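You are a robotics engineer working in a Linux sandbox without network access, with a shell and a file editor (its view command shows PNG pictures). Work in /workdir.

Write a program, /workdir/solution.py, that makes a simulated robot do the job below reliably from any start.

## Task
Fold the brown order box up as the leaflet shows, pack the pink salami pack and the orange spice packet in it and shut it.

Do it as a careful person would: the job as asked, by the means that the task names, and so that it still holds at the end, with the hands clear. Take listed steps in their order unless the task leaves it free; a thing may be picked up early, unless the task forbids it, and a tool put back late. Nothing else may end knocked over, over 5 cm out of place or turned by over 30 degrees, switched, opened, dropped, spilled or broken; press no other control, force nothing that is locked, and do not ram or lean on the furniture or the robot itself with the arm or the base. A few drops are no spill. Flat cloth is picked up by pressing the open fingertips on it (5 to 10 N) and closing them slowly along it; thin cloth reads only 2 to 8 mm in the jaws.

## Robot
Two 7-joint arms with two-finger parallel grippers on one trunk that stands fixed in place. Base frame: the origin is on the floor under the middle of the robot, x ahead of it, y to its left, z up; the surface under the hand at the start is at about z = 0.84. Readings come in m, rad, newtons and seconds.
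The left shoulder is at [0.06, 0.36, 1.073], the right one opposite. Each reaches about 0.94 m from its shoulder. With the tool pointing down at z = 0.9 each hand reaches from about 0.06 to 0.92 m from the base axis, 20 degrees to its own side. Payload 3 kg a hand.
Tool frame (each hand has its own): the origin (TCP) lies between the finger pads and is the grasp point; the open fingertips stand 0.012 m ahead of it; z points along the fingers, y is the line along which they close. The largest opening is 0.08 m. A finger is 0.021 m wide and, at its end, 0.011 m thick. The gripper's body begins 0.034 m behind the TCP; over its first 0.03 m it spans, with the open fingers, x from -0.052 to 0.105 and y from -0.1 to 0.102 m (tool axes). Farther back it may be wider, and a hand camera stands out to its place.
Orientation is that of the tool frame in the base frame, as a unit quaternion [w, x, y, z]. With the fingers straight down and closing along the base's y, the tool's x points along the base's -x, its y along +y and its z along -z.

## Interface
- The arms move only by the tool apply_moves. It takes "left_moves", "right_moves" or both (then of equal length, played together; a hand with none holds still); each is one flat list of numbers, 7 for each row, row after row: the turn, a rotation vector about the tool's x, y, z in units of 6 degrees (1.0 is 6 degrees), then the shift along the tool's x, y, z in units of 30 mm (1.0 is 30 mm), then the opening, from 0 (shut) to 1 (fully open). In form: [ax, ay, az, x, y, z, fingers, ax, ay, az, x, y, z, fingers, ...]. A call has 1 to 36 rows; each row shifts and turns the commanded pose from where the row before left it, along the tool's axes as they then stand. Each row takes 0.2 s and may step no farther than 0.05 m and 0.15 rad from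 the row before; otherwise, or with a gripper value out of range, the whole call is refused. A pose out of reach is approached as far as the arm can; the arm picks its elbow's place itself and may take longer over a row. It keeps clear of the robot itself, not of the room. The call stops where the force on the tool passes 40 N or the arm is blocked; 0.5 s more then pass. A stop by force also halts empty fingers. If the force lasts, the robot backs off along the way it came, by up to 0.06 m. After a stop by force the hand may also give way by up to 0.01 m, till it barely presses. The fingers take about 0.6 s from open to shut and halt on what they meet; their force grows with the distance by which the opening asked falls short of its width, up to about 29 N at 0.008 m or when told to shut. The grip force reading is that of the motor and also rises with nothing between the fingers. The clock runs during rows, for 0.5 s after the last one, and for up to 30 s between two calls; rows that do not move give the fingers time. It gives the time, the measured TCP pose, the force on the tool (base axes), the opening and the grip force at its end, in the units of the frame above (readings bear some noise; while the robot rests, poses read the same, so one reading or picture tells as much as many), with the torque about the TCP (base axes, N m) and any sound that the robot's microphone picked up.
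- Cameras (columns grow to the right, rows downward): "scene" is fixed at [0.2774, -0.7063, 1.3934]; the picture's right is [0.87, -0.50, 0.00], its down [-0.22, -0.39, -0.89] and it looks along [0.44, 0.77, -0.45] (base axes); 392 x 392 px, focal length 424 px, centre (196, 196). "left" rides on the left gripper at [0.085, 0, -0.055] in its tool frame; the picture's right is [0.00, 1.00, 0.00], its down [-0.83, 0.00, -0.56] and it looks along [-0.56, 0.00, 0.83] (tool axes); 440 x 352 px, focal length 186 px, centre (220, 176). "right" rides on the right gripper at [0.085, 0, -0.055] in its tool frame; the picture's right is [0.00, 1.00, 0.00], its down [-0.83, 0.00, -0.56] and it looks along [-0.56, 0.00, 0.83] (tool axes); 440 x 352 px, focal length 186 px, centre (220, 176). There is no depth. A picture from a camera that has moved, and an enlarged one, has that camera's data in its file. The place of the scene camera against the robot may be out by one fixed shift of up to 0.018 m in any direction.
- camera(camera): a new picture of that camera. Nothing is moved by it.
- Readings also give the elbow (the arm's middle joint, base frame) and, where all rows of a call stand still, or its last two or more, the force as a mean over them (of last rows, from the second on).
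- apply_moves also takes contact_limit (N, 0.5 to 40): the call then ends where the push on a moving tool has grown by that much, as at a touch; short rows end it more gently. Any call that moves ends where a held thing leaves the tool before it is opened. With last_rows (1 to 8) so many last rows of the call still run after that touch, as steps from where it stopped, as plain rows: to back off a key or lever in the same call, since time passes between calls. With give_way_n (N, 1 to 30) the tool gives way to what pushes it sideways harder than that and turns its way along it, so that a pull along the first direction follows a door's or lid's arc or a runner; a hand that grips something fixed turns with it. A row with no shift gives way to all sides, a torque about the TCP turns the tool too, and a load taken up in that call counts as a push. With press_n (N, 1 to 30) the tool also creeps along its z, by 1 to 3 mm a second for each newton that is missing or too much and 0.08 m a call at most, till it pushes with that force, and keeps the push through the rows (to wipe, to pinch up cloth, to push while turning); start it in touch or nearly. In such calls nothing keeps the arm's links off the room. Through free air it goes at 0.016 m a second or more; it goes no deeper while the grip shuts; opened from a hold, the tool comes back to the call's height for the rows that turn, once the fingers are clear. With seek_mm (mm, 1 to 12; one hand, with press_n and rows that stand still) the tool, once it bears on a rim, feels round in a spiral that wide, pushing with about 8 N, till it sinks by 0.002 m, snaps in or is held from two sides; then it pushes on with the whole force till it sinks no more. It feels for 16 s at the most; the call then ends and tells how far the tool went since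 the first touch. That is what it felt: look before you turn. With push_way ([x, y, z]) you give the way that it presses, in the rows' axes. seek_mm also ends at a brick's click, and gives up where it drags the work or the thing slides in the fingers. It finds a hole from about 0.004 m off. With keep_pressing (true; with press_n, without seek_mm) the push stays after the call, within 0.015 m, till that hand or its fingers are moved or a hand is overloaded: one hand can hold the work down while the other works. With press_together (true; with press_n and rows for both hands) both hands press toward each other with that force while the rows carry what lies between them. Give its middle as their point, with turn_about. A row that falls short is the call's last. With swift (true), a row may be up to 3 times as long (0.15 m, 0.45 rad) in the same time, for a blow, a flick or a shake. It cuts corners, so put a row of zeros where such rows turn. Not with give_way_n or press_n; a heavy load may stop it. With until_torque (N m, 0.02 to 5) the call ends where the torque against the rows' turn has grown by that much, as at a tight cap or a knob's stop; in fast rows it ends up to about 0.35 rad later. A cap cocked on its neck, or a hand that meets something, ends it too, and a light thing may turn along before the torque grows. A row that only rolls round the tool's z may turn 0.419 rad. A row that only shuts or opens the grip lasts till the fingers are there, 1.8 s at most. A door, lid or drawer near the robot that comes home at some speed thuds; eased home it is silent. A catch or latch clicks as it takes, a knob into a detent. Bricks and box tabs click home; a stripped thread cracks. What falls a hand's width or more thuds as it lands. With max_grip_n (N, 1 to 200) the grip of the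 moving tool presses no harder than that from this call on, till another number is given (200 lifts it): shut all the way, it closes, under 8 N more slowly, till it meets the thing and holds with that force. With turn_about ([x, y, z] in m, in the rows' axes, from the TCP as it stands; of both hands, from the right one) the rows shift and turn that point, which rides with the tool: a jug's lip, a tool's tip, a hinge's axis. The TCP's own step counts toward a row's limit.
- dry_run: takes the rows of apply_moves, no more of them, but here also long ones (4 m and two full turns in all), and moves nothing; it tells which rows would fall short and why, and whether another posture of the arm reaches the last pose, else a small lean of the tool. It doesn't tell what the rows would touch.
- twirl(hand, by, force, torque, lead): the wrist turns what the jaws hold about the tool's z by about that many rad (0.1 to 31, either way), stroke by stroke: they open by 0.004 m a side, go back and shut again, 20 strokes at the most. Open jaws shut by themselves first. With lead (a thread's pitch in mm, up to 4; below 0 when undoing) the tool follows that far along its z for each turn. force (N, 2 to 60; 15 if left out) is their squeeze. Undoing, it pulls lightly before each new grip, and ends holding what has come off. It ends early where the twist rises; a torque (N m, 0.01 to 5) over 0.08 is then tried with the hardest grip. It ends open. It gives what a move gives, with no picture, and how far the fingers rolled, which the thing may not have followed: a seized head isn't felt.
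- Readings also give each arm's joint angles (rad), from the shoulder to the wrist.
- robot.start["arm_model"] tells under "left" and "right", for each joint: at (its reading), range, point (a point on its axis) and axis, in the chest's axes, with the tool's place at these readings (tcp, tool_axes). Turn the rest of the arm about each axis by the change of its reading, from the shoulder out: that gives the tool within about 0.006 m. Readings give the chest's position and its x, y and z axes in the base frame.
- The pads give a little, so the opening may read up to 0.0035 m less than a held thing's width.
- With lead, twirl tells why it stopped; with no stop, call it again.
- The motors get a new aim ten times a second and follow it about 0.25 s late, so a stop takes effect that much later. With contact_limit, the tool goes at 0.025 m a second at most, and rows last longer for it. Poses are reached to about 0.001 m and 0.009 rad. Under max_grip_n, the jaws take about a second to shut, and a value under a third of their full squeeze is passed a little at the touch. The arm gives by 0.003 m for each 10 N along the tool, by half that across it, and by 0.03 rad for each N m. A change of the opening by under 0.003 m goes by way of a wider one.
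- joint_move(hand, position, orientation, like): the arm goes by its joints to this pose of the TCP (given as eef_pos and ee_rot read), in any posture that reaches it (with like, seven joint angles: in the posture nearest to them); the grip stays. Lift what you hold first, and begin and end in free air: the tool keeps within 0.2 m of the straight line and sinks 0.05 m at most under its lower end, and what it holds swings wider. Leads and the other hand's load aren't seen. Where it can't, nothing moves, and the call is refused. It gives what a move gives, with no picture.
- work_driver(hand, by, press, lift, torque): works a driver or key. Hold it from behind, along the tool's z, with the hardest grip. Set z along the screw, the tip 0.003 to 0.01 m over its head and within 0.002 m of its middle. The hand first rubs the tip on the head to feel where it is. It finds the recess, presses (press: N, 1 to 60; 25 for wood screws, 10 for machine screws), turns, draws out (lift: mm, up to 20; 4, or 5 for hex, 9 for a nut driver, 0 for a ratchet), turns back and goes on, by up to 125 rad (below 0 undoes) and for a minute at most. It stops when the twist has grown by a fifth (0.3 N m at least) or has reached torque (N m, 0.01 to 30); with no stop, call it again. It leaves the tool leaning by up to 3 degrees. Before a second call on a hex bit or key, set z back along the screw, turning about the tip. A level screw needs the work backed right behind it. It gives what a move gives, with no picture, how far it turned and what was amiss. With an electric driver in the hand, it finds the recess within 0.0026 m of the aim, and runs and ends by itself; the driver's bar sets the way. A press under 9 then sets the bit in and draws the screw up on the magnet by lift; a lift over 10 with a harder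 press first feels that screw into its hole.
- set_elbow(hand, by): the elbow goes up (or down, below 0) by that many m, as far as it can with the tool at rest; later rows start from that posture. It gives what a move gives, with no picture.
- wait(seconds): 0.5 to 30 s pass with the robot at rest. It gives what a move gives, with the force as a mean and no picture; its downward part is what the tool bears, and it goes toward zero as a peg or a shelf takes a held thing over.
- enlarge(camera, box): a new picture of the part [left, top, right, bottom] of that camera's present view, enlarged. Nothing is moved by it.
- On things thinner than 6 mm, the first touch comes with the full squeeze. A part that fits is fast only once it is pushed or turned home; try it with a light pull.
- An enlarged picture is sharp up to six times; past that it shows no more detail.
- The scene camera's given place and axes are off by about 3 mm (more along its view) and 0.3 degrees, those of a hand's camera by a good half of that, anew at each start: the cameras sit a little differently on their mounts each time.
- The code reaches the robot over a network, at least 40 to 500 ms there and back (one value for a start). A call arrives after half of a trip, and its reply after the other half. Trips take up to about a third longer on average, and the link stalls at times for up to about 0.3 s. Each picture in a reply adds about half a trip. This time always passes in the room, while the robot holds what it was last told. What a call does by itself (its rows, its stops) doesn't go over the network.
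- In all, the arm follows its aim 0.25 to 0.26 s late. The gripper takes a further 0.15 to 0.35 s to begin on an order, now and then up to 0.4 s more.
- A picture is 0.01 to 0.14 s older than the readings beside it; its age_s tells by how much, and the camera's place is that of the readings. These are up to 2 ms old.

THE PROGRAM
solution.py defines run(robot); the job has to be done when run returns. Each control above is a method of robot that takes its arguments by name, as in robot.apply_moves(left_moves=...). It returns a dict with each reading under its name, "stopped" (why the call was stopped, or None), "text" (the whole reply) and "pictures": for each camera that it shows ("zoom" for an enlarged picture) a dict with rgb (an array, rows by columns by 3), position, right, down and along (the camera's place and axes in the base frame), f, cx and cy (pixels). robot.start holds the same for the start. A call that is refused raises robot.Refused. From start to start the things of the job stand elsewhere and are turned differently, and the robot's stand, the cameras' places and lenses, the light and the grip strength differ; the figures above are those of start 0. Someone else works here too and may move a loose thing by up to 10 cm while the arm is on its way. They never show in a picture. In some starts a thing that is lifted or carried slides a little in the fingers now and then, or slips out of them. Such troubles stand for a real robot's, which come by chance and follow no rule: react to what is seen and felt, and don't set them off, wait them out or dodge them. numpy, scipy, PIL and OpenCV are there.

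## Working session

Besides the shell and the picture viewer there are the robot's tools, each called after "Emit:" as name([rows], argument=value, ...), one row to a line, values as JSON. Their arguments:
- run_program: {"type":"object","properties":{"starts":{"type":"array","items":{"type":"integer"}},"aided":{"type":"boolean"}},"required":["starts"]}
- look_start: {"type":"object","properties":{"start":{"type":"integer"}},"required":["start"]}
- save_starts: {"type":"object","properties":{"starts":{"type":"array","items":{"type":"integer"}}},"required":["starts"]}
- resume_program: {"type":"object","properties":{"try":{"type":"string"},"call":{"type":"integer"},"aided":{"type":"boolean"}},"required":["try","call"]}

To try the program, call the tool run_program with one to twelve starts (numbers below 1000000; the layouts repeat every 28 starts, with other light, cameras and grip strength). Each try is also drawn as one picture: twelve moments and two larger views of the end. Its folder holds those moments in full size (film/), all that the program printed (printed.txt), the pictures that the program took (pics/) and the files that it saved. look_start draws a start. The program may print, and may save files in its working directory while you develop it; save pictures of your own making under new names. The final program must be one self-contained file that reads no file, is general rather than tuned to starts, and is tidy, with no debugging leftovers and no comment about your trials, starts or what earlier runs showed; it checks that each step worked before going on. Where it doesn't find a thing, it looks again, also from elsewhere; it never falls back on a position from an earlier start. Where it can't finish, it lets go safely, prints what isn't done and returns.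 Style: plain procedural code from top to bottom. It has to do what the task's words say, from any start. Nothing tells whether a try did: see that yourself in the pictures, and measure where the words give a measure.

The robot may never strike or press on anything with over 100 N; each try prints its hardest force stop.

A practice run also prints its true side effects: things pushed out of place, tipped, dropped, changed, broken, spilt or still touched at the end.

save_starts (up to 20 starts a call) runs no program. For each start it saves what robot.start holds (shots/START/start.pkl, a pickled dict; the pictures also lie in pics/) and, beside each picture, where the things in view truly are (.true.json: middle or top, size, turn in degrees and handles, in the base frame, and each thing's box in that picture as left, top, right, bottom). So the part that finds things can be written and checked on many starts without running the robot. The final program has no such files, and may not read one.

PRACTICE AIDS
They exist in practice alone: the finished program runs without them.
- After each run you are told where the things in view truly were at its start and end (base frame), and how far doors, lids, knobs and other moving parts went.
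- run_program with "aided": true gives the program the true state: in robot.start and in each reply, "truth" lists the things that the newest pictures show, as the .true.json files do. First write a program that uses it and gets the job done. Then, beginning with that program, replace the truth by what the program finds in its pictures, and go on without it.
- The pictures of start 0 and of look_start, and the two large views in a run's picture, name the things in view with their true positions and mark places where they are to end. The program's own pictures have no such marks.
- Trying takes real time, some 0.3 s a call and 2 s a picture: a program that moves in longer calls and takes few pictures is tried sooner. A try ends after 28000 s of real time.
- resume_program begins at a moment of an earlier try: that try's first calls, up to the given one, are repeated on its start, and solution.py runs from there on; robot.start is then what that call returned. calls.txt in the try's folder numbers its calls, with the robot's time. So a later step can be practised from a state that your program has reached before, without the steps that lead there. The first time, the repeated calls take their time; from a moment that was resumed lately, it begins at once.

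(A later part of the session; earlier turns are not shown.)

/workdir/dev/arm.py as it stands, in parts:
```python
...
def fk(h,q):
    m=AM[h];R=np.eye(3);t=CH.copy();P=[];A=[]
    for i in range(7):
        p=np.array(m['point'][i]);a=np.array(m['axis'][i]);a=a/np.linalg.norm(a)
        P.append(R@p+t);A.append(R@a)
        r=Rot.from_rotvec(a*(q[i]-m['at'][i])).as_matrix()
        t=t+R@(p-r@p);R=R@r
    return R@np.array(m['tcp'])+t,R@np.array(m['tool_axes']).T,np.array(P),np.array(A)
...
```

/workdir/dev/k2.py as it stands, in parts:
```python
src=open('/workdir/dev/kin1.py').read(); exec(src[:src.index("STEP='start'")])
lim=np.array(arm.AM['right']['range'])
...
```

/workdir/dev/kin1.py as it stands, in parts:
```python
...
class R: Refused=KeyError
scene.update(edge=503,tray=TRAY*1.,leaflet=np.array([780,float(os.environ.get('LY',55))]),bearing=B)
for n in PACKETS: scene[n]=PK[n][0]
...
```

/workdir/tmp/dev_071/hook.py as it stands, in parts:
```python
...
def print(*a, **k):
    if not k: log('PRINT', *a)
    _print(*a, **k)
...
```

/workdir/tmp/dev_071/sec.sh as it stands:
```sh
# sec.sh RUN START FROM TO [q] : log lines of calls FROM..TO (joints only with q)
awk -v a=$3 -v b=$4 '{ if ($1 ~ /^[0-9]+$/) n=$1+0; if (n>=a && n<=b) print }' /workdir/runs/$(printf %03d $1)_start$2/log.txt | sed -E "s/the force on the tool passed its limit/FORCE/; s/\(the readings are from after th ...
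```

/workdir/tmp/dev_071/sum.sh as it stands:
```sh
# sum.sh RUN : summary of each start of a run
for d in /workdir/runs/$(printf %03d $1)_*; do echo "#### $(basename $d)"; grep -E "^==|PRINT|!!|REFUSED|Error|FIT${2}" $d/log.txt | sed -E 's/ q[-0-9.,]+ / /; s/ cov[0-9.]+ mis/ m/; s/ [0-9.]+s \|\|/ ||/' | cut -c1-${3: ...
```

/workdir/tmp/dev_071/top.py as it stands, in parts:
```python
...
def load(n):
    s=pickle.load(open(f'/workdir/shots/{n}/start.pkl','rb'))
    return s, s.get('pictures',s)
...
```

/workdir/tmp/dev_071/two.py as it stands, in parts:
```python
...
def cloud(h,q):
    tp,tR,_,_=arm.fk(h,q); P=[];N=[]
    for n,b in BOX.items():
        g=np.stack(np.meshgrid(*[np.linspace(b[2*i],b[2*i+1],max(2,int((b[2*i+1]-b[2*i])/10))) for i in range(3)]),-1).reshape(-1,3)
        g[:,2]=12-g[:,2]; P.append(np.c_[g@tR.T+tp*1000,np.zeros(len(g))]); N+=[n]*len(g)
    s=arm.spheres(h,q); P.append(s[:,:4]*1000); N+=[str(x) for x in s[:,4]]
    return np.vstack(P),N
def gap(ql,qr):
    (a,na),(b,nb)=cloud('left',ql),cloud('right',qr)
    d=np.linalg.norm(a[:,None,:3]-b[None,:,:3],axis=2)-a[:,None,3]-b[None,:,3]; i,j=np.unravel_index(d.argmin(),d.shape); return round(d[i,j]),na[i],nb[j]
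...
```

```bash
cd /workdir; cat dev/two.py dev/arm.py dev/hook.py; cat tmp/ed1.py | head -80
```

```text
"""hand/arm clearance between the two arms"""
import glob,sys
sys.path.insert(0,'/workdir/dev')
exec(''.join(open(f).read()+'\n' for f in sorted(glob.glob('/workdir/dev/p[1-5]_*.py'))))
import arm
BOX={'body':(-22,22,-102,102,46,120),'block':(-52,-30,-25,25,52,95),'cam':(72,110,-15,15,60,97),'stalk':(30,80,-5,5,78,110)}
def cloud(h,q):
    tp,tR,_,_=arm.fk(h,q); P=[];N=[]
    for n,b in BOX.items():
        g=np.stack(np.meshgrid(*[np.linspace(b[2*i],b[2*i+1],max(2,int((b[2*i+1]-b[2*i])/10))) for i in range(3)]),-1).reshape(-1,3)
        g[:,2]=12-g[:,2]; P.append(np.c_[g@tR.T+tp*1000,np.zeros(len(g))]); N+=[n]*len(g)
    s=arm.spheres(h,q); P.append(s[:,:4]*1000); N+=[str(x) for x in s[:,4]]
    return np.vstack(P),N
def gap(ql,qr):
    (a,na),(b,nb)=cloud('left',ql),cloud('right',qr)
    d=np.linalg.norm(a[:,None,:3]-b[None,:,:3],axis=2)-a[:,None,3]-b[None,:,3]; i,j=np.unravel_index(d.argmin(),d.shape); return round(d[i,j]),na[i],nb[j]
def solve(hand,pose,q0):
    q,e=arm.ik(NAME[hand],pose[0]/1000,pose[1],q0); assert e<3e-3,e; return q
scene.update(height=840.,bearing=0.)
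import numpy as np,pickle
from scipy.spatial.transform import Rotation as Rot
s=pickle.load(open('/workdir/shots/14/start.pkl','rb'));AM=s['arm_model'];CH=np.array(s['chest position'])
def fk(h,q):
    m=AM[h];R=np.eye(3);t=CH.copy();P=[];A=[]
    for i in range(7):
        p=np.array(m['point'][i]);a=np.array(m['axis'][i]);a=a/np.linalg.norm(a)
        P.append(R@p+t);A.append(R@a)
        r=Rot.from_rotvec(a*(q[i]-m['at'][i])).as_matrix()
        t=t+R@(p-r@p);R=R@r
    return R@np.array(m['tcp'])+t,R@np.array(m['tool_axes']).T,np.array(P),np.array(A)
def ik(h,p,R,q0,it=60):
    q=np.array(q0,float);lim=np.array(AM[h]['range'])
    for k in range(it):
        tp,tR,P,A=fk(h,q)
        e=np.r_[p-tp,0.3*Rot.from_matrix(R@tR.T).as_rotvec()]
        if np.linalg.norm(e)<2e-4: break
        J=np.r_[np.cross(A,tp-P).T,0.3*A.T]
        n=np.linalg.norm(e); e=e*min(1,0.05/n)
        Ji=J.T@np.linalg.inv(J@J.T+1e-4*np.eye(6)); g=np.maximum(0,lim[:,0]+0.35-q)-np.maximum(0,q-lim[:,1]+0.35)
        q=np.clip(q+Ji@e+(g-Ji@J@g)*0.5*(k<it*0.6),lim[:,0],lim[:,1])
    tp,tR,P,A=fk(h,q)
    return q,np.linalg.norm(np.r_[p-tp,0.3*Rot.from_matrix(R@tR.T).as_rotvec()])
def spheres(h,q):
    tp,tR,P,A=fk(h,q);out=[]
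    f=A[4]*np.sign(A[4]@(P[4]-P[3]));b=A[5]*(1 if h=='right' else -1);z=tR[:,2]
    def cap(a,c,r,name):
        for t in np.linspace(0,1,max(2,int(np.linalg.norm(c-a)/0.015))): out.append((*(a+(c-a)*t),r,name))
    cap(P[3]-.06*A[3],P[3]+.06*A[3],.06,4);cap(P[4]-.31*f,P[4]-.21*f,.06,5)
    cap(P[4]-.2*f+.07*b,P[4]-.04*f+.08*b,.03,5.5);cap(P[4]+.07*b,P[4]+.071*b,.05,5.7)
    cap(P[4]-.01*b,P[4]+.05*b,.05,6);cap(tp-.26*z,tp-.14*z,.045,7)
    return np.array(out)
def gap(ql,qr):
    a=spheres('left',ql);b=spheres('right',qr)
    d=np.linalg.norm(a[:,None,:3]-b[None,:,:3],axis=2)-a[:,None,3]-b[None,:,3]
    i,j=np.unravel_index(d.argmin(),d.shape);return d[i,j]*1000,a[i,4],b[j,4]

# ================= dev hook =================
import pickle, base64, sys, time, traceback, zlib
np.set_printoptions(precision=1, suppress=True, linewidth=220)
TR = {}
DEV = dict(n=0, fits=0, t0=time.time(), clock=0)
def log(*a):
    with open('log.txt', 'a') as f: print(*a, file=f)
def short(name):
    if isinstance(name, str): return {'front wall': 'FW', 'back wall': 'BW', 'lid': 'L', 'tuck': 'TF'}.get(name, name)
    return 'LR'[name[1] > 0] + {'front ear': 'FE', 'back ear': 'BE', 'wing': 'W', 'outer wall': 'OW', 'wall top': 'WT', 'inner wall': 'IW'}[name[0]]
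def true_name(name):
    if isinstance(name, str): return {'tuck': 'tuck flap'}.get(name, name)
    return NAME[name[1]] + ' ' + {'wing': 'lid wing'}.get(name[0], name[0])
def true_state():
    out = {}
    b = TR.get('brown order box')
    if b and not b.get('old'):
        c = np.array(b['centre'][:2]) * 1000; a = b['yaw']; P = [c]
        for n, l in {'front wall': (0, -46.4), 'back wall': (0, 46.4), 'left outer wall': (-88.3, 0), 'right outer wall': (88.3, 0)}.items():
            if n in TR and not TR[n].get('old'): P.append(np.array(TR[n]['pivot'][:2]) * 1000 - rot_z(a)[:2, :2] @ l)
        c = np.mean(P, 0); out.update(x=c[0], y=c[1], yaw=a, tilt=b.get('tilt'))
    for name in CREASES:
        t = TR.get(true_name(name))
        if t and not t.get('old') and 'now' in t: out[name] = t['now']
    return out
def angles_text(s, skip_done=True):
    return ' '.join(f'{short(n)}={s[n]:.0f}' for n in CREASES if n in s and abs(s[n]) > 0.9 and not (skip_done and n in done and abs(s[n] - 90) < 4))
def true_text():
    s = true_state(); text = angles_text(s)
    if 'x' in s:
        d = to_box(np.array([s['x'], s['y'], 840]))
        text += f" | box {d[0]:.0f},{d[1]:.0f},{(s['yaw'] - state['yaw'] + 180) % 360 - 180:.0f}" + (f" tilt {s['tilt']}" if s['tilt'] else '')
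    for n in ('pink salami pack', 'orange spice packet'):
        if n in TR and not TR[n].get('old'):
            d = to_box(np.array(TR[n]['centre']) * 1000)
            if abs(d[0]) < 150 and abs(d[1]) < 150: text += f" | {n.split()[1]} {d} {(TR[n]['yaw'] - state['yaw'] + 90) % 180 - 90:.0f} t{TR[n].get('tilt')}"
    return text
class Proxy:
    def __init__(self, robot):
        self.robot, self.start, self.Refused = robot, robot.start, robot.Refused
        self.take(robot.start)
    def take(self, r):
        if 'truth' in r:
            tt = r['truth']; tt = tt['things'] if isinstance(tt, dict) else tt
            for t in TR.values(): t['old'] = True
            for t in tt: TR[t['name'].replace('brown order box ', '')] = dict(t)
        DEV['clock'] = r.get('clock') or DEV['clock']
    def peek(self):
        if 'truth' in self.start:
            DEV['n'] += 1; self.take(self.robot.camera(camera='scene'))
    def __getattr__(self, method):
        def call(**k):
            try: r = getattr(self.robot, method)(**k)
            except self.Refused as e:
                DEV['n'] += 1; log('  REFUSED', method, str(e)[:300]); raise
            DEV['n'] += 1; self.take(r)
            if method in ('apply_moves', 'joint_move'):
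                hand = LEFT if 'left_moves' in k or k.get('hand') == 'left' else RIGHT
                n = DEV['n']
                if TRACE: self.peek()
                f = [s for s in traceback.extract_stack() if s.name not in ('call', 'move', 'push', 'grip', 'push_till_felt', 'sink_to')][-1]
                q = r[NAME[hand] + '_ee_rot']; axes = Rotation.from_quat([q[1], q[2], q[3], q[0]]).as_matrix()
                tip = to_box(np.array(r[NAME[hand] + '_eef_pos']) * 1000 + 12 * axes[:, 2])
                F = np.array(r.get(NAME[hand] + '_mean force', r[NAME[hand] + '_ft_force'])) @ rot_z(state['yaw'])
                ex = [l.replace("hand out of reach, approached as far as the arm can", "OOR")[:170] for l in r['text'].split('\n') if l.strip() and not l.startswith(('left_', 'right_', 'chest', 'clock', 'taken')) and 'force on the tool changed' not in l and 'times;' not in l and 'stops so far' not in l and 'joints allow' not in l]
                log(f" {n} {f.name}:{f.lineno} {NAME[hand][0].upper()} {tip[0]:.0f},{tip[1]:.0f},{tip[2]:.1f} F{F[0]:.0f},{F[1]:.0f},{F[2]:.0f} w{r[NAME[hand] + '_gripper_width'] * 1000:.1f}",
                    ('q' + ','.join(f'{x:.1f}' for x in r[NAME[hand] + '_joint angles'])) if JOINTS else '', '|', true_text() if TRACE else '', *(['!!', ex] if ex else []))
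            return r
        return call
_make_view = make_view
def make_view(picture, hand):
    view = _make_view(picture, hand)
    view['raw'] = {k: (np.array(picture[k]) if k != 'rgb' else np.array(picture['rgb'], np.uint8)) for k in ('rgb', 'position', 'right', 'down', 'along', 'f', 'cx', 'cy')}
    return view
_fit_box = fit_box
def fit_box(views, *args, **kw):
    DEV['fits'] += 1; before = dict(state); DEV['robot'].peek(); true = true_state(); t0 = time.time()
    try: _fit_box(views, *args, **kw)
    finally:
        pickle.dump(dict(views=[(v['raw'], v['hand']) for v in views], args=args, kw=kw, before=before, after=dict(state), true=true, scene=dict(scene), done=set(done), step=DEV.get('step'), reading=dict(reading)),
                    open(f"fit{DEV['fits']:03d}.pkl", 'wb'))
        err = ''
        if 'x' in true: err = f"err {state['x'] - true['x']:.1f},{state['y'] - true['y']:.1f},{(state['yaw'] - true['yaw'] + 180) % 360 - 180:.1f} "
        err += ' '.join(f'{short(n)}{state[n] - true[n]:+.0f}' for n in CREASES if n in true and abs(state[n] - true[n]) > 2.5 and n not in done)
        log(f" FIT{DEV['fits']} {''.join(NAME[v['hand']][0] for v in views)} {state['x']:.0f},{state['y']:.0f},{state['yaw']:.1f} {angles_text(state)} cov{covered(views):.2f} mis{mismatch(views, state):.2f} {time.time() - t0:.1f}s || {err}")
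_attempt = attempt
def attempt(robot, step):
    DEV['step'] = step.__name__
    log(f"== {step.__name__} call {DEV['n']} t={DEV['clock']} real {time.time() - DEV['t0']:.0f}s")
    pickle.dump(dict(state=state, scene=scene, aim=aim, done=done, sounds=sounds, reading=reading, n=DEV['n'], fits=DEV['fits']), open(f'at_{step.__name__}.pkl', 'wb'))
    if step.__name__ == STOP_AT: return False
    ok = _attempt(robot, step)
    if step.__name__ in ('survey', 'calibrate'):
        log('  scene', {k: np.round(v, 1).tolist() for k, v in scene.items()}, 'mount', np.round([state['mount', h, k] for h in BOTH for k in range(6)], 2).tolist(), 'blur %.2f' % state['blur'])
    return ok
_print = print
def print(*a, **k):
    if not k: log('PRINT', *a)
    _print(*a, **k)
_let_go = let_go
def let_go(robot):
    if NO_RETRY: raise SystemExit
    _let_go(robot)
_run = run
_begin = begin
def begin(robot):
    _begin(robot)
    if RESUME:
        saved = pickle.loads(zlib.decompress(base64.b64decode(RESUME[1])))
        state.update(saved['state']); scene.update(saved['scene']); aim.update(saved['aim']); done.update(saved['done']); sounds.extend(saved['sounds'])
        for h in BOTH:
            if h not in reading: reading[h] = saved['reading'][h]
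        DEV.update(n=saved['n'], fits=saved['fits'])
        STEPS[:] = STEPS[[s.__name__ for s in STEPS].index(RESUME[0]):]
def run(robot):
    DEV['robot'] = proxy = Proxy(robot)
    if RESUME and 'left_eef_pos' not in robot.start:
        saved = pickle.loads(zlib.decompress(base64.b64decode(RESUME[1]))); reading.update(saved['reading'])
    try: _run(proxy)
    except SystemExit: pass
    except Exception:
        log(traceback.format_exc()); raise
    log(f"== end call {DEV['n']} t={DEV['clock']} real {time.time() - DEV['t0']:.0f}s")
exec(open('/workdir/dev/sub.py').read())
sub(3,"""    After a mere jolt to either hand, or when card has slid out from between open fingers, it goes on once, more slowly.
""","""    After a mere jolt to either hand, or when card has slid out from between open fingers,
    it goes on once, more slowly.
""")
sub(3,"""    return view_pose(put([0, 20, 60], np.eye(3), spot=(0, 0, 0))[0], state['yaw'] + 90 - 90 * hand, 280, height)
""","""    azimuth = min(150, state['yaw'] + 90 - 90 * hand)
    return view_pose(put([0, 20, 60], np.eye(3), spot=(0, 0, 0))[0], azimuth, 280, height)
""")
sub(3,"""    go_near(robot, hand, (np.array([*SHOULDER[hand] * [1, 1.45] + [370, 0], scene['height'] + 300]), tool(180), 80))
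""","""    place = [*SHOULDER[hand], scene['height'] + 300] + rot_z(scene['bearing']) @ [370, -162 * hand, 0]
    go_near(robot, hand, (place, tool(180 + scene['bearing']), 80))
""")
sub(3,"def search_packet(robot, name):","def search_packet(robot, hand, name):")
sub(3,"found = find_packets(take_view(robot, RIGHT, view_pose(np.array([*place, scene['height']]), 200, 60, 320)))",
      "found = find_packets(take_view(robot, hand, view_pose(np.array([*place, scene['height']]), 200, 60, 320)))")
sub(3,"found.update(search_packet(robot, name))","found.update(search_packet(robot, RIGHT, name))")
sub(3,'''    """Where the counter's edge crosses the line from the robot to a place on the counter."""
    way = np.array([*target, 0]) / np.linalg.norm(target)
''','''    """Where the counter's edge crosses the line from the robot toward a place on it, well before the shoulder."""
    way = rot_z(min(bearing(target), 36))[:, 0]
''')
s=open('/workdir/dev/p3_motion.py').read(); a=s.index('def find_leaflet'); b=s.index('def survey')
sub(3,s[a:b],'''def find_leaflet(robot, tray):
    """The near left corner of the leaflet, which stands behind the tray and is known by its brown drawings.

    If it shows from nowhere, all the room behind the tray is kept clear.
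    """
    frame = rot_z(scene['bearing'])
    for along in (30, 110, -50):
        target = [*tray, scene['height']] + frame @ [90, along, 0]
        view = take_view(robot, RIGHT, view_pose(target, 180 + scene['bearing'], 170, 330))
        box_mask = cv2.dilate(silhouette(view, state), np.ones((11, 11), np.uint8))
        drawings = [unproject(view, pixels, 55) @ frame for pixels in blobs(view['card'] & ~box_mask, 150)]
        low = [points for points in drawings
               if 200 < points[:, 0].min() - scene['edge'] < 320 and points[:, 1].max() < scene['tray'][1] + 380]
        if low:
            leftmost = max(low, key=lambda points: points[:, 1].max())
            return np.array([leftmost[:, 0].min() - 5, leftmost[:, 1].max() + 50])
    return np.array([scene['edge'] + 240, scene['tray'][1] + 300])


''')
sub(4,'''def work_place(tray_room):
    return counter_goal(np.clip(578 - scene['edge'], 58, 80), work_line(tray_room), -90)
''','''def slanting():
    """Whether the counter runs away from the right arm so steeply that no one place on it suits both hands."""
    return scene['bearing'] > 15


def work_place(tray_room, worker=None):
    """Where the box is worked on, square to the counter.

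    On a slanting counter it is turned square to the robot for a given hand's work: close to edge and tray
    for the right hand, which else falls short, and farther in for the left one, which else is cramped.
    """
    if not (worker and slanting()):
        return counter_goal(np.clip(578 - scene['edge'], 58, 80), work_line(tray_room), -90)
    corner = 88 * sin(scene['bearing']) + 46 * cos(scene['bearing'])
    inward, along = (corner, 230) if worker == RIGHT else (corner + 38, 300)
    return counter_goal(inward, scene['tray'][1] + along, -90 - scene['bearing'])
''')
sub(4,"""        allowed = ((np.abs(finger - complex(*SHOULDER[LEFT])) < 790) & (crowding(finger, 20, 100) == 0)
""","""        reach = np.abs(finger - complex(*SHOULDER[LEFT]))
        allowed = ((reach > 290) & (reach < 790) & (crowding(finger, 20, 100) == 0)
""")
sub(4,'''def overhang():
    """How far the front wall's crease, at the right hand's place, lies in from the counter's edge."""
    return (put([62, -46.4, 0], np.eye(3), spot=(0, 0, 0))[0] @ rot_z(scene['bearing']))[0] - scene['edge']
''','''def inset(u, v):
    """How far a place of the box frame lies in from the counter's edge."""
    return (put([u, v, 0], np.eye(3), spot=(0, 0, 0))[0] @ rot_z(scene['bearing']))[0] - scene['edge']
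''')
sub(4,"overhang()","inset(62, -46.4)",2)
sub(4,"return front_pinch_pose(RIGHT, 62, 12, angle, opening, rise)","return front_pinch_pose(RIGHT, 62, 28 if slanting() else 12, angle, opening, rise)")
sub(4,"carry(robot, RIGHT, work_place(340))","carry(robot, RIGHT, work_place(340, LEFT))")
sub(4,"""    state['front wall'] = 88
    bear_down(robot, hand, 12)
""","""    state['front wall'] = 88
    if slanting():
```

View /workdir/runs/075_start1/film.png

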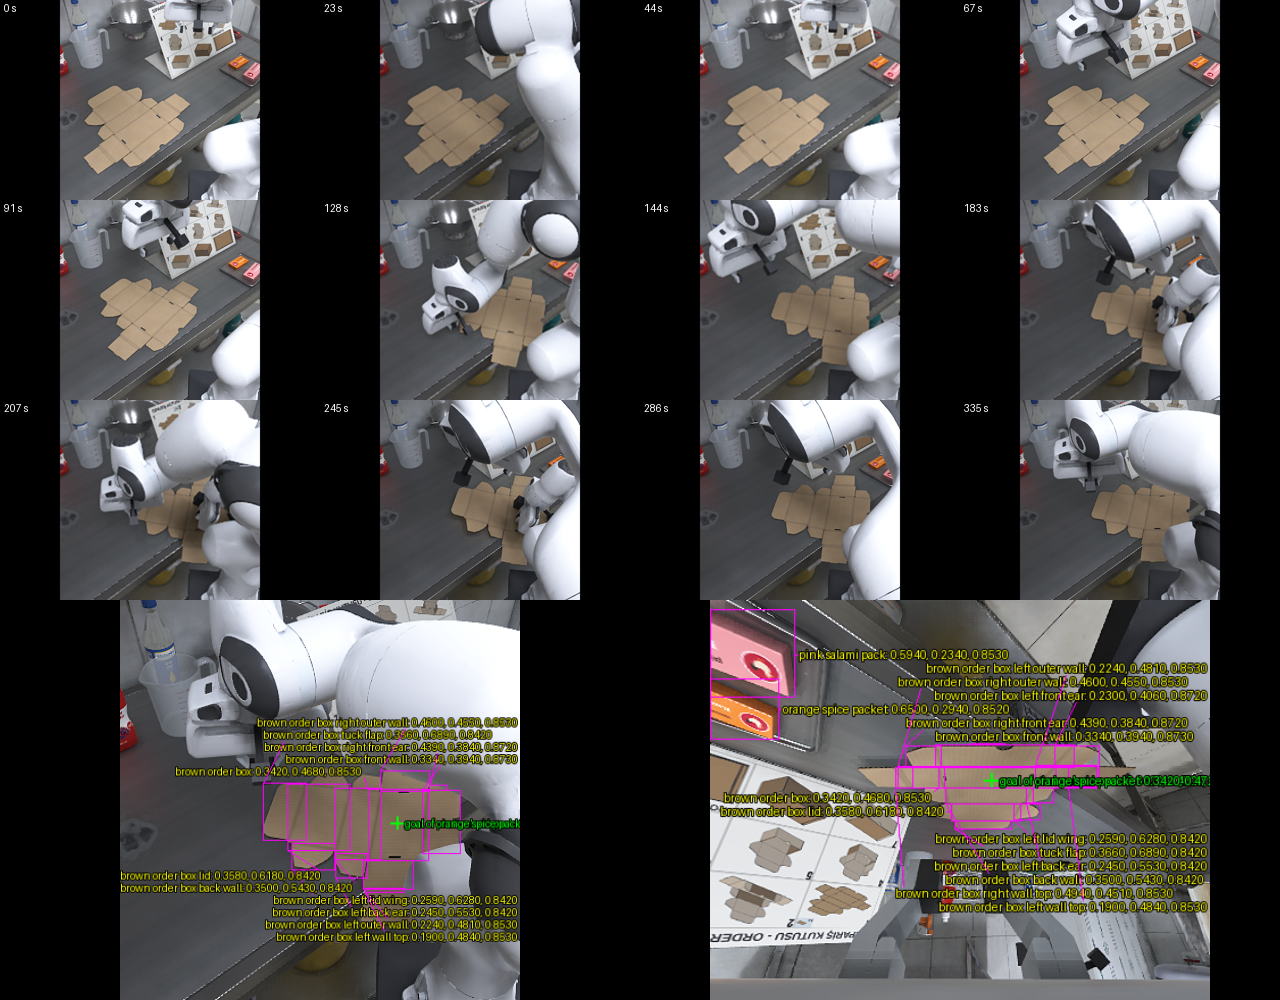

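```bash
cd /workdir; cat dev/p2_vision.py | sed -n 1,227p | grep -n "def \|^[A-Z_]* =" ; ls runs/075_start1/pics | head -30; cat shots/1/pics/*scene*.true.json | python3 -c "
import json,sys
d=json.load(sys.stdin)
t=d['things'] if isinstance(d,dict) else d
for x in t:
    if 'brown order box ' not in x['name']: print({k:v for k,v in x.items()})
"
```

```text
3:def colour_shares(rgb):
14:def closed(mask):
18:def with_warm_holes(mask, tint):
26:def make_view(picture, hand):
43:def camera_frame(view, guess):
48:def project(view, points, guess):
54:def unproject(view, pixels, height):
61:def sample(image, pixels):
66:def blobs(mask, least=30):
73:def silhouette(view, guess):
84:def mismatch(views, guess):
91:def covered(views):
98:def rim_points(guess, chosen, places):
103:def match_edges(view, reach):
131:def edge_errors(views, matches, guess):
137:def within_limits(guess):
144:def fit_edges(views, spreads, reaches=(16, 12, 8, 5, 4, 3, 2, 2)):
163:def search_place(views, turns):
180:def search_folds(views):
183:        def bent(change):
189:def fit_folds(views, expected, before):
201:def fit_box(views, expected):
216:def find_packets(view):
000_left.json
000_left.png
000_right.json
000_right.png
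000_scene.json
000_scene.png
001_left.json
001_left.png
002_right.json
002_right.png
006_left.json
006_left.png
007_scene.json
007_scene.png
033_right.json
033_right.png
038_left.json
038_left.png
039_scene.json
039_scene.png
048_left.json
048_left.png
049_scene.json
049_scene.png
058_left.json
058_left.png
059_scene.json
059_scene.png
066_left.json
066_left.png
{'name': 'brown order box', 'centre': [0.251, 0.674, 0.841], 'size': [0.176, 0.093, 0.003], 'yaw': -41.0, 'tilt': 0, 'foot_top_z': [0.84, 0.843], 'box': [106, 213, 213, 297]}
{'name': 'pink salami pack', 'centre': [0.594, 0.234, 0.853], 'size': [0.11, 0.048, 0.018], 'yaw': -36.0, 'tilt': 0, 'foot_top_z': [0.844, 0.862], 'box': [357, 122, 392, 161]}
{'name': 'orange spice packet', 'centre': [0.65, 0.294, 0.852], 'size': [0.085, 0.046, 0.017], 'yaw': -45.0, 'tilt': 0, 'foot_top_z': [0.844, 0.861], 'box': [329, 110, 370, 139]}
{'name': 'small steel tray', 'centre': [0.619, 0.264, 0.846], 'size': [0.17, 0.17, 0.012], 'yaw': -40.0, 'tilt': 0, 'foot_top_z': [0.84, 0.852], 'box': [313, 103, 392, 171]}
{'name': 'order box leaflet', 'centre': [0.737, 0.503, 0.973], 'size': [0.42, 0.193, 0.265], 'yaw': -45.0, 'tilt': 0, 'foot_top_z': [0.84, 1.105], 'box': [166, 4, 345, 157]}
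```

```bash
cd /workdir; for s in 57 29 85; do echo "### $s"; sed -n '/== calibrate/,$p' runs/075_start$s/log.txt | sed -E "s/the force on the tool passed its limit/FORCE/; s/\(the readings are from after the stop\)//; s/; the commanded pose.*//; s/ cov[0-9.]+ mis/ m/; s/ [0-9.]+s \|\|/ ||/" | cut -c1-200 | sed -n '9,36p'; done; python3 -c "
import pickle
s=pickle.load(open('/workdir/shots/1/start.pkl','rb'));print(s['arm_model']['left']['range'])"
```

```text
### 57
 89 go_near:574 R 206,-668,287.9 F-0,-1,-0 w80.0 q0.5,-0.5,-0.1,2.4,-0.1,1.3,-0.4 | 
 90 go_near:574 L 8,-11,270.3 F1,-0,1 w80.0 q-0.5,-0.9,0.2,2.7,0.1,1.3,1.1 | 
 92 go_near:574 L -51,18,269.1 F-0,0,1 w80.0 q-0.3,-1.0,-0.2,2.8,-0.2,1.3,0.1 | 
 94 go_near:574 L -51,83,269.3 F1,-0,1 w80.0 q0.0,-1.0,-0.6,2.6,-0.4,1.4,-1.0 | 
 96 go_near:574 L -164,82,348.2 F1,-0,1 w80.0 q-0.2,-1.3,-0.6,2.5,-0.3,1.6,-1.0 | 
  scene {'height': 840.1, 'bearing': 43.7, 'salami pack': [593.5, 231.3], 'spice packet': [647.8, 289.3], 'edge': 505.2, 'tray': [628.5, -240.6], 'leaflet': [777.6, 87.8]} mount [1.76, -0.67, 1.4, -0.
== raise_back_wall call 96 t=199.0 real 258s
 97 go_near:574 R 87,-139,232.5 F0,0,1 w4.3 q0.9,0.6,0.2,1.2,-0.1,1.1,-0.3 | 
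 98 swing_to:512 R 87,-140,231.8 F0,-0,-0 w4.3 q1.0,0.6,0.1,1.2,-0.0,1.1,-0.3 | 
 99 swing_to:512 R 60,-20,149.3 F0,-1,-0 w4.3 q0.7,1.2,1.1,0.8,-1.0,1.0,0.0 | 
 100 hold_base:861 R -31,8,20.8 F-0,-0,0 w4.3 q0.9,1.4,1.0,0.7,-1.1,0.9,0.1 | 
 101 bear_down:536 R -31,10,6.7 F-1,-4,14 w4.3 q0.9,1.5,1.0,0.7,-1.1,0.9,0.1 | 
 102 bear_down:536 R -31,10,6.7 F-2,-4,24 w4.3 q0.9,1.5,1.0,0.7,-1.1,0.9,0.1 | 
 103 go_near:574 L -165,84,348.5 F1,-0,-0 w80.0 q-0.2,-1.3,-0.6,2.5,-0.3,1.6,-1.0 | 
 FIT8 l 340,471,-9.0  m0.30 || err 0.5,0.9,0.0 
 106 lift_lid_end:884 L -109,204,6.4 F0,0,0 w5.1 q0.4,-0.1,-1.4,2.8,-0.1,0.4,-0.7 | 
 107 lift_lid_end:885 L -108,204,3.1 F-0,-1,-0 w5.1 q0.4,0.0,-1.5,2.8,-0.0,0.4,-0.8 | 
 108 lift_lid_end:885 L -109,204,0.6 F-0,-0,0 w5.1 q0.4,0.1,-1.4,2.8,0.2,0.4,-1.0 | 
 109 lift_edge:867 L -105,194,2.1 F-1,3,0 w2.9 q0.7,0.1,-1.7,2.8,0.2,0.4,-1.0 | 
 110 lift_edge:867 L -105,194,2.1 F-2,7,0 w2.9 q0.7,0.1,-1.7,2.8,0.2,0.4,-1.0 | 
 111 lift_edge:870 L -105,193,17.2 F-1,-1,-0 w5.0 q1.0,0.2,-1.9,2.8,0.4,0.5,-1.1 |  !! ['the left upper arm leant on something, up to 43 N', 'hardest press of base, trunk or arm so far: 33 N', 'stoppe
PRINT raise_back_wall: the left hand was stopped: stopped in row 5 (right hand): the arm was blocked (forearm on the other arm)
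 112 ease_off:542 L -105,193,17.3 F0,0,-0 w5.0 q1.0,0.2,-1.9,2.8,0.4,0.5,-1.1 |  !! ['the left upper arm leant on something, up to 28 N', 'hardest press of base, trunk or arm so far: 33 N']
 113 let_go:1581 L -104,193,17.3 F0,0,-0 w20.6 q1.0,0.2,-1.9,2.8,0.4,0.5,-1.1 |  !! ['the left upper arm leant on something, up to 20 N', 'hardest press of base, trunk or arm so far: 33 N']
 114 let_go:1585 L -105,191,83.2 F-0,-0,0 w20.6 q1.0,0.8,-1.9,2.7,0.9,1.0,-1.5 |  !! ['the left upper arm leant on something, up to 36 N', 'hardest press of base, trunk or arm so far: 35 N', 'stopped 
PRINT while letting go: the left hand was stopped: stopped in row 6 (left hand): the arm was blocked (upper arm on the other arm)
 115 ease_off:542 R -29,8,7.5 F0,-0,1 w4.3 q0.9,1.4,1.0,0.7,-1.1,0.9,0.1 |  !! ['hardest press of base, trunk or arm so far: 35 N']
 116 let_go:1581 R -29,8,7.5 F-0,-0,0 w20.4 q0.9,1.4,1.0,0.7,-1.1,0.9,0.1 |  !! ['hardest press of base, trunk or arm so far: 35 N']
### 29
 64 go_near:574 R 172,-671,288.9 F0,1,1 w80.0 q0.5,-0.5,-0.1,2.4,-0.1,1.2,-0.4 | 
 65 go_near:574 L 7,-9,269.4 F0,1,-0 w79.9 q-0.6,-0.9,0.2,2.7,0.1,1.3,1.1 | 
 67 go_near:574 L -52,20,269.4 F1,-0,0 w79.9 q-0.3,-1.1,-0.1,2.8,-0.1,1.3,0.0 | 
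 69 go_near:574 L -49,85,270.1 F-0,-1,1 w79.9 q-0.0,-1.0,-0.5,2.6,-0.4,1.4,-1.0 | 
 71 go_near:574 L -163,91,349.5 F1,-0,1 w79.9 q-0.2,-1.3,-0.6,2.6,-0.3,1.6,-1.0 | 
  scene {'height': 839.8, 'bearing': 43.6, 'salami pack': [591.2, 235.3], 'spice packet': [642.1, 289.9], 'edge': 505.3, 'tray': [627.5, -235.6], 'leaflet': [777.1, 91.5]} mount [2.69, -0.49, -0.34, 0
== raise_back_wall call 71 t=164.9 real 222s
 72 go_near:574 R 83,-138,229.1 F0,-1,0 w3.4 q0.9,0.6,0.2,1.2,-0.1,1.2,-0.3 | 
 73 swing_to:512 R 83,-138,228.7 F0,0,-1 w3.4 q1.0,0.6,0.1,1.2,0.0,1.2,-0.4 | 
 74 swing_to:512 R 60,-20,150.1 F-0,0,-1 w3.4 q0.7,1.2,1.2,0.9,-1.0,1.1,-0.0 | 
 75 hold_base:861 R -29,6,19.7 F-0,-0,-0 w3.4 q0.8,1.4,1.0,0.8,-1.1,0.9,0.1 | 
 76 bear_down:536 R -29,8,7.2 F-1,-5,14 w3.4 q0.8,1.4,1.0,0.8,-1.1,0.8,0.1 | 
 77 go_near:574 L -161,92,348.2 F0,0,0 w79.9 q-0.2,-1.3,-0.6,2.5,-0.3,1.6,-1.0 | 
 FIT6 l 339,466,-6.0  m0.26 || err 1.4,1.1,-0.0 
 80 lift_lid_end:884 L -109,206,5.8 F-0,-0,-0 w4.9 q0.1,-0.1,-1.2,2.8,-0.2,0.4,-0.7 | 
 81 lift_lid_end:885 L -107,202,2.8 F-1,-0,0 w4.9 q0.1,-0.1,-1.2,2.8,-0.2,0.4,-0.7 | 
 82 lift_lid_end:885 L -107,203,1.6 F0,1,-1 w4.9 q0.1,-0.1,-1.2,2.8,-0.2,0.4,-0.7 | 
 83 lift_lid_end:885 L -107,203,0.9 F1,-0,-0 w4.9 q0.1,-0.1,-1.2,2.8,-0.2,0.4,-0.7 | 
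 84 lift_edge:867 L -105,195,1.2 F-1,3,0 w3.7 q0.1,-0.1,-1.1,2.8,-0.2,0.4,-0.6 | 
 85 lift_edge:867 L -105,194,1.0 F-3,7,1 w3.9 q0.1,-0.1,-1.1,2.8,-0.2,0.4,-0.6 | 
 86 lift_edge:870 L -104,190,34.0 F-1,6,-0 w4.4 q-0.1,-0.3,-1.0,2.8,-0.5,0.5,-0.4 | 
 87 lift_edge:870 L -104,160,92.4 F0,4,0 w4.3 q-0.3,-0.6,-0.8,2.9,-0.6,0.8,-0.3 | 
 88 lift_lid_end:888 L -113,219,78.5 F-0,-0,0 w5.1 q-0.2,-0.4,-0.9,2.7,-0.5,0.7,-0.5 | 
 89 ease_off:542 R -29,6,7.4 F0,2,11 w3.4 q0.8,1.4,1.0,0.8,-1.1,0.8,0.1 | 
 90 fold_back_wall:912 R -30,5,25.6 F0,0,-0 w3.4 q0.8,1.4,1.0,0.9,-1.1,0.9,0.1 | 
 91 hold_base:861 R 42,5,32.5 F-0,-0,1 w3.4 q0.9,1.5,1.0,0.5,-0.9,1.0,-0.2 |  !! ['right OOR: row 5 (row 5: the arm is stretched; short by 0.018 m and 0.0 rad)']
PRINT raise_back_wall: the right hand cannot reach its place
 92 ease_off:542 L -114,219,78.2 F-0,-0,0 w5.1 q-0.2,-0.4,-0.9,2.7,-0.5,0.7,-0.5 | 
### 85
 64 swing_to:512 R 34,-176,287.9 F1,-0,0 w79.6 q1.0,0.6,0.1,1.1,0.2,1.5,-1.7 | 
 66 go_near:574 R 145,-671,287.7 F-0,-0,0 w79.6 q0.5,-0.5,-0.1,2.4,-0.1,1.2,-0.4 | 
 67 go_near:574 L 3,-8,269.1 F0,1,0 w79.8 q-1.0,-1.0,0.6,2.7,0.4,1.4,0.8 | 
 68 swing_to:512 L 3,-10,269.5 F1,-0,-0 w79.8 q-0.3,-0.9,0.0,2.7,-0.0,1.3,1.3 | 
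 70 go_near:574 L -53,22,269.8 F1,0,0 w79.8 q-0.1,-1.1,-0.3,2.8,-0.3,1.4,0.2 | 
 72 go_near:574 L -48,85,271.0 F1,-1,0 w79.8 q0.2,-1.1,-0.7,2.6,-0.6,1.5,-0.8 | 
 74 go_near:574 L -159,96,346.9 F0,-0,0 w79.8 q0.0,-1.5,-0.6,2.5,-0.4,1.7,-0.8 | 
  scene {'height': 839.9, 'bearing': 43.8, 'salami pack': [591.1, 232.5], 'spice packet': [643.5, 289.9], 'edge': 504.8, 'tray': [626.4, -238.4], 'leaflet': [777.2, 88.6]} mount [2.77, -0.57, 3.48, 0.
== raise_back_wall call 74 t=166.3 real 225s
 75 go_near:574 R 75,-142,231.7 F-0,-0,-1 w4.8 q0.9,0.6,0.2,1.2,-0.1,1.2,-0.4 | 
 76 swing_to:512 R 74,-142,231.8 F0,-0,-1 w4.8 q1.0,0.6,0.1,1.2,0.0,1.2,-0.4 | 
 77 swing_to:512 R 61,-20,149.4 F-1,0,0 w4.8 q0.7,1.3,1.1,0.8,-1.0,1.1,-0.1 | 
 78 hold_base:861 R -29,10,20.1 F0,-0,-0 w4.8 q0.8,1.4,1.1,0.8,-1.1,0.9,0.1 | 
 79 bear_down:536 R -30,11,7.2 F-2,-4,14 w4.8 q0.8,1.4,1.0,0.8,-1.1,0.8,0.1 | 
 80 bear_down:536 R -29,11,7.2 F-3,-7,24 w4.8 q0.8,1.4,1.0,0.8,-1.1,0.8,0.1 | 
 81 go_near:574 L -159,98,349.0 F1,-1,1 w79.8 q0.0,-1.5,-0.6,2.5,-0.4,1.7,-0.8 | 
 FIT6 l 343,461,-4.2  m0.27 || err 0.3,0.5,-0.2 
 84 lift_lid_end:884 L -108,205,6.7 F-1,0,-0 w4.2 q0.4,-0.6,-1.6,2.7,-1.1,0.7,-0.0 | 
 85 lift_lid_end:885 L -108,203,1.9 F-1,-0,0 w4.2 q0.4,-0.6,-1.6,2.7,-1.1,0.7,-0.0 | 
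 86 lift_lid_end:885 L -108,204,1.6 F-1,-1,-0 w4.2 q0.4,-0.6,-1.6,2.7,-1.1,0.7,-0.0 | 
 87 lift_lid_end:885 L -108,203,1.4 F-1,0,0 w4.2 q0.4,-0.6,-1.6,2.7,-1.1,0.7,0.0 | 
 88 lift_edge:867 L -104,194,1.1 F-1,4,0 w3.4 q0.4,-0.6,-1.6,2.8,-1.1,0.7,0.0 | 
 89 lift_edge:867 L -104,194,1.1 F-2,8,0 w3.4 q0.4,-0.6,-1.6,2.8,-1.1,0.7,0.0 | 
 90 lift_edge:870 L -104,190,33.9 F-2,6,0 w3.4 q0.2,-0.7,-1.4,2.8,-1.0,0.8,-0.0 | 
 91 lift_edge:870 L -104,159,92.2 F-2,4,0 w3.8 q0.0,-0.8,-1.1,2.8,-0.9,1.0,-0.0 | 
 92 lift_lid_end:888 L -113,218,77.3 F0,-0,-1 w4.3 q0.1,-0.7,-1.3,2.7,-0.9,0.9,-0.1 | 
 93 ease_off:542 R -29,10,7.2 F1,0,12 w4.8 q0.8,1.4,1.0,0.8,-1.1,0.8,0.1 | 
 94 fold_back_wall:912 R -30,9,23.9 F-0,-0,0 w4.8 q0.8,1.4,1.0,0.9,-1.1,0.9,0.1 | 
[[-2.86234, 2.86234], [-1.72788, 1.72788], [-2.86234, 2.86234], [0.10472, 3.03687], [-2.86234, 2.86234], [-0.57596, 3.12414], [-3.64774, 2.07694]]
```

```bash
cd /workdir; cat > tmp/g4.py <<'E'
exec(open('/workdir/dev/two.py').read())
def shoulder(h,q):
    tp,tR,P,A=arm.fk(h,q); out=[]
    for t in np.linspace(-1,1,9): out.append((*(P[1]+0.066*t*A[1]),0.062,'sh%+d'%np.sign(t)))
    for t in np.linspace(0.2,0.9,8): out.append((*(P[1]+t*(P[3]-P[1])),0.062,'up'))
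    return np.array([o[:4] for o in out])*1000,[o[4] for o in out]
for ql in ([1.0,0.2,-1.9,2.8,0.4,0.5,-1.1],[0.7,0.1,-1.7,2.8,0.2,0.4,-1.0],[0.1,-0.1,-1.2,2.8,-0.2,0.4,-0.6],[0.4,-0.6,-1.6,2.8,-1.1,0.7,0.0]):
  qr=[0.9,1.45,1.0,0.75,-1.1,0.9,0.1]
  a,na=shoulder('left',ql); b,nb=cloud('right',qr)
  d=np.linalg.norm(a[:,None,:3]-b[None,:,:3],axis=2)-a[:,None,3]-b[None,:,3]; i,j=np.unravel_index(d.argmin(),d.shape); print(round(d[i,j]),na[i],nb[j],a[i].round(),b[j].round(),gap(ql,qr))
  tp,tR,P,A=arm.fk('left',ql); print(np.round(P*1000).tolist(), tp.round(3))
tp,tR,P,A=arm.fk('right',qr); print(np.round(P*1000).tolist(), tp.round(3)); print(A.round(2))
E
python3 tmp/g4.py; grep -n "^ 111 " runs/075_start57/log.txt; sed -n 1,400p runs/075_start57/calls.txt | sed -n '145,160p' | cut -c1-200; ls runs/075_start57/film
```

```text
40 sh+1 5.7 [ 116.  396. 1073.   62.] [217. 312. 996.  50.] (57, 'body', 'block')
[[60.0, 360.0, 1073.0], [60.0, 360.0, 1073.0], [94.0, 307.0, 1383.0], [146.0, 372.0, 1388.0], [239.0, 588.0, 1074.0], [239.0, 588.0, 1074.0], [261.0, 667.0, 962.0]] [0.257 0.663 0.862]
57 sh+1 5.7 [ 103.  411. 1073.   62.] [217. 312. 996.  50.] (78, 'body', 'block')
[[60.0, 360.0, 1073.0], [60.0, 360.0, 1073.0], [84.0, 340.0, 1387.0], [129.0, 409.0, 1389.0], [215.0, 604.0, 1059.0], [215.0, 604.0, 1059.0], [244.0, 684.0, 949.0]] [0.24  0.682 0.849]
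66 sh-1 5.7 [  57.  327. 1073.   62.] [217. 312. 996.  50.] (76, 'body', 'block')
[[60.0, 360.0, 1073.0], [60.0, 360.0, 1073.0], [29.0, 363.0, 1387.0], [66.0, 437.0, 1390.0], [192.0, 618.0, 1065.0], [192.0, 618.0, 1065.0], [247.0, 685.0, 957.0]] [0.248 0.683 0.857]
68 sh+1 5.7 [  66.  375. 1073.   62.] [217. 312. 996.  50.] (31, 'body', 'block')
[[60.0, 360.0, 1073.0], [60.0, 360.0, 1073.0], [-104.0, 430.0, 1334.0], [-74.0, 507.0, 1333.0], [176.0, 625.0, 1053.0], [176.0, 625.0, 1053.0], [259.0, 639.0, 944.0]] [0.257 0.636 0.844]
[[60.0, -360.0, 1073.0], [60.0, -360.0, 1073.0], [255.0, -114.0, 1111.0], [204.0, -67.0, 1067.0], [287.0, 311.0, 1000.0], [287.0, 311.0, 1000.0], [293.0, 433.0, 934.0]] [0.297 0.471 0.842]
[[ 0.    0.    1.  ]
 [-0.78  0.62  0.  ]
 [ 0.62  0.78  0.12]
 [-0.49  0.26  0.84]
 [ 0.03  0.96 -0.28]
 [-1.    0.02 -0.04]
 [ 0.05  0.38 -0.92]]
96: 111 lift_edge:870 L -105,193,17.2 F-1,-1,-0 w5.0 q1.0,0.2,-1.9,2.8,0.4,0.5,-1.1 |  !! ['the left upper arm leant on something, up to 43 N', 'hardest press of base, trunk or arm so far: 33 N', 'stopped in row 5 (right hand): the arm was blocked (forearm on the other arm); the commanded pose is now the measured one']
00_0s.png
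01_18s.png
02_29s.png
03_55s.png
04_72s.png
05_90s.png
06_111s.png
07_133s.png
08_152s.png
09_183s.png
10_217s.png
11_250s.png
```

```bash
cd /workdir; python3 - <<'E'
s=open('dev/kin1.py').read()
s=s.replace("scene.update(edge=503,tray=TRAY*1.,leaflet=np.array([780,float(os.environ.get('LY',55))]),bearing=B)","scene.update(edge=505,tray=np.array([627.,-239]),leaflet=np.array([778,89.]),bearing=43.7)")
open('dev/kin1.py','w').write(s)
E
time python3 dev/kin1.py; grep -h "scene {" runs/073_start*/log.txt runs/072_start*/log.txt | grep -v "mount \[0.0, 0.0" | sed -E "s/.*'bearing': ([-0-9.]+).*'edge'/\1 edge/; s/ mount.*//" ; cat dev/t_leaf.py | head -40
```

```text
ready [342. 463.  -8.] work [349. 471. -46.] [421. 493. -90.] [435. 403. -90.]
raise_back_wall fold_back_wall r | j4 0.19, gap (5, 'body', '5.7')
raise_back_wall hold_base r | err 4, j4 0.39
raise_back_wall fold_back_wall l | j4 3.00, gap (6, 'body', '5.7'), tray 19
raise_back_wall carry l | j4 2.96, tray 19
fold_front_wall turn_up_front_wall r | col 2
fold_front_wall fold_front_wall l | j4 3.03, gap (30, 'body', 'block')
build_right_side carry l | tray 11
build_right_side raise_outer_wall r* | tray 11
build_right_side fold_back_ear r | tray 11
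build_right_side fold_front_ear r | gap (30, 'block', 'body'), tray 11
build_right_side raise_side r | gap (30, 'block', 'body'), tray 11
build_right_side hold_back_wall_upright l | leaf 17
build_left_side carry r | cleaf 16
build_left_side raise_outer_wall l* | cleaf 16
build_left_side fold_back_ear l | gap (31, 'body', 'block'), cleaf 16
build_left_side fold_front_ear l | gap (18, 'body', 'block'), cleaf 16
build_left_side lift_side l | cleaf 16
build_left_side raise_side l | gap (20, 'body', 'block'), cleaf 16
build_left_side roll_side l | gap (5, 'body', 'block'), cleaf 16
build_left_side squeeze_side l | gap (14, 'body', 'block'), cleaf 16
build_left_side click_home l | gap (14, 'body', 'block'), cleaf 16
build_left_side seat_side_wall l | gap (12, 'body', 'block'), cleaf 16
build_left_side release l | gap (13, 'body', 'block'), cleaf 16
build_left_side release r | gap (19, 'body', 'block'), cleaf 16
build_left_side build_left_side l* | cleaf 16
build_left_side build_left_side l | cleaf 16
build_left_side build_left_side r* | cleaf 16
prepare_right_wing take_side_wall l | cleaf 16
prepare_right_wing carry l | j4 2.92
prepare_right_wing fold_wing r | gap (10, '5.7', '7.0')
prepare_right_wing release l | j4 2.97
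prepare_left_wing fold_wing l | j4 3.04, gap (18, 'cam', 'body')
prepare_tuck carry r | j4 0.69
prepare_tuck release r | j4 0.69, col 11
pack_salami pack l | j4 2.93
pack_spice pack l | j4 2.92
bring_lid_over push_lid_over l | j4 2.93
-0.3 edge: 602.5, 'tray': [754.3, -249.3], 'leaflet': [881.2, 86.1]}
-0.1 edge: 502.8, 'tray': [638.3, -144.3], 'leaflet': [782.8, 66.5]}
-0.4 edge: 502.6, 'tray': [659.4, -219.5], 'leaflet': [781.2, 23.5]}
0.4 edge: 502.8, 'tray': [636.8, -118.0], 'leaflet': [782.4, 106.7]}
-0.4 edge: 502.3, 'tray': [631.8, -218.5], 'leaflet': [781.3, 72.6]}
-0.2 edge: 502.8, 'tray': [657.3, -160.5], 'leaflet': [784.7, 69.7]}
0.3 edge: 552.5, 'tray': [686.6, -128.1], 'leaflet': [815.8, 125.9]}
0.4 edge: 502.1, 'tray': [644.5, -146.6], 'leaflet': [785.7, 165.5]}
-0.2 edge: 501.6, 'tray': [639.4, -243.6], 'leaflet': [764.4, 86.6]}
-0.1 edge: 552.0, 'tray': [650.7, -192.8], 'leaflet': [816.7, 129.1]}
0.8 edge: 503.2, 'tray': [635.8, -67.4], 'leaflet': [771.4, 174.5]}
0.5 edge: 503.3, 'tray': [644.4, -82.6], 'leaflet': [782.5, 159.3]}
0.5 edge: 503.2, 'tray': [643.2, -80.7], 'leaflet': [775.2, 2.1]}
0.6 edge: 503.0, 'tray': [621.8, -94.5], 'leaflet': [803.8, 107.7]}
0.4 edge: 552.8, 'tray': [681.9, -129.3], 'leaflet': [825.3, 130.2]}
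0.6 edge: 553.4, 'tray': [717.0, -80.1], 'leaflet': [852.6, 109.5]}
-0.3 edge: 552.7, 'tray': [675.0, -218.6], 'leaflet': [824.5, 39.0]}
-0.3 edge: 501.8, 'tray': [641.9, -243.2], 'leaflet': [749.6, -44.2]}
0.3 edge: 501.9, 'tray': [646.5, -156.8], 'leaflet': [797.2, 123.7]}
-0.2 edge: 502.8, 'tray': [640.4, -161.9], 'leaflet': [795.4, 90.1]}
-0.1 edge: 552.2, 'tray': [654.3, -189.3], 'leaflet': [843.2, 161.6]}
0.2 edge: 501.9, 'tray': [643.0, -165.0], 'leaflet': [794.5, 130.1]}
0.4 edge: 503.3, 'tray': [640.5, -80.8], 'leaflet': [797.6, 165.6]}
-0.3 edge: 602.5, 'tray': [750.2, -251.7], 'leaflet': [861.6, -51.6]}
exec(open('/workdir/dev/fitlib.py').read())
import json
from PIL import Image
def cases():
    for d in sorted(glob.glob('/workdir/runs/06[5-9]_*')+glob.glob('/workdir/runs/07*_*')):
        try: at=pickle.load(open(d+'/at_lay_blank_ready.pkl','rb'))
        except Exception: continue
        for f in sorted(glob.glob(d+'/pics/*_right.json')):
            j=json.load(open(f))
            if abs(j['position'][2]-1.17)<0.01 and j['along'][0]>0.6 and int(f.split('/')[-1][:3])>10:
                j['rgb']=np.array(Image.open(f[:-4]+'png').convert('RGB')); break
        else: continue
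        scene.clear(); scene.update(at['scene']); state.clear(); state.update(at['state'])
        yield d, make_view(j,RIGHT), j
if __name__=='__main__':
  seen=set()
  for d,view,j in cases():
    s=int(d.split('start')[1]); 
    if (s%28) in seen and s<28: continue
    seen.add(s%28)
    frame=rot_z(scene['bearing'])
    box_mask = cv2.dilate(silhouette(view, state), np.ones((11, 11), np.uint8))
    dr=[unproject(view, p, 0) @ frame for p in blobs(view['card'] & ~box_mask, 150)]
    print(s%28,s,'tray y %.0f'%scene['tray'][1],'est',scene['leaflet'].round(),' | '.join(f"{p[:,0].min()-scene['edge']:.0f} {p[:,1].min():.0f}..{p[:,1].max():.0f}" for p in sorted(dr,key=lambda p:p[:,1].max()) if p[:,0].min()-scene['edge']<380))
real	1m1.653s
user	0m43.683s
sys	0m16.048s
```

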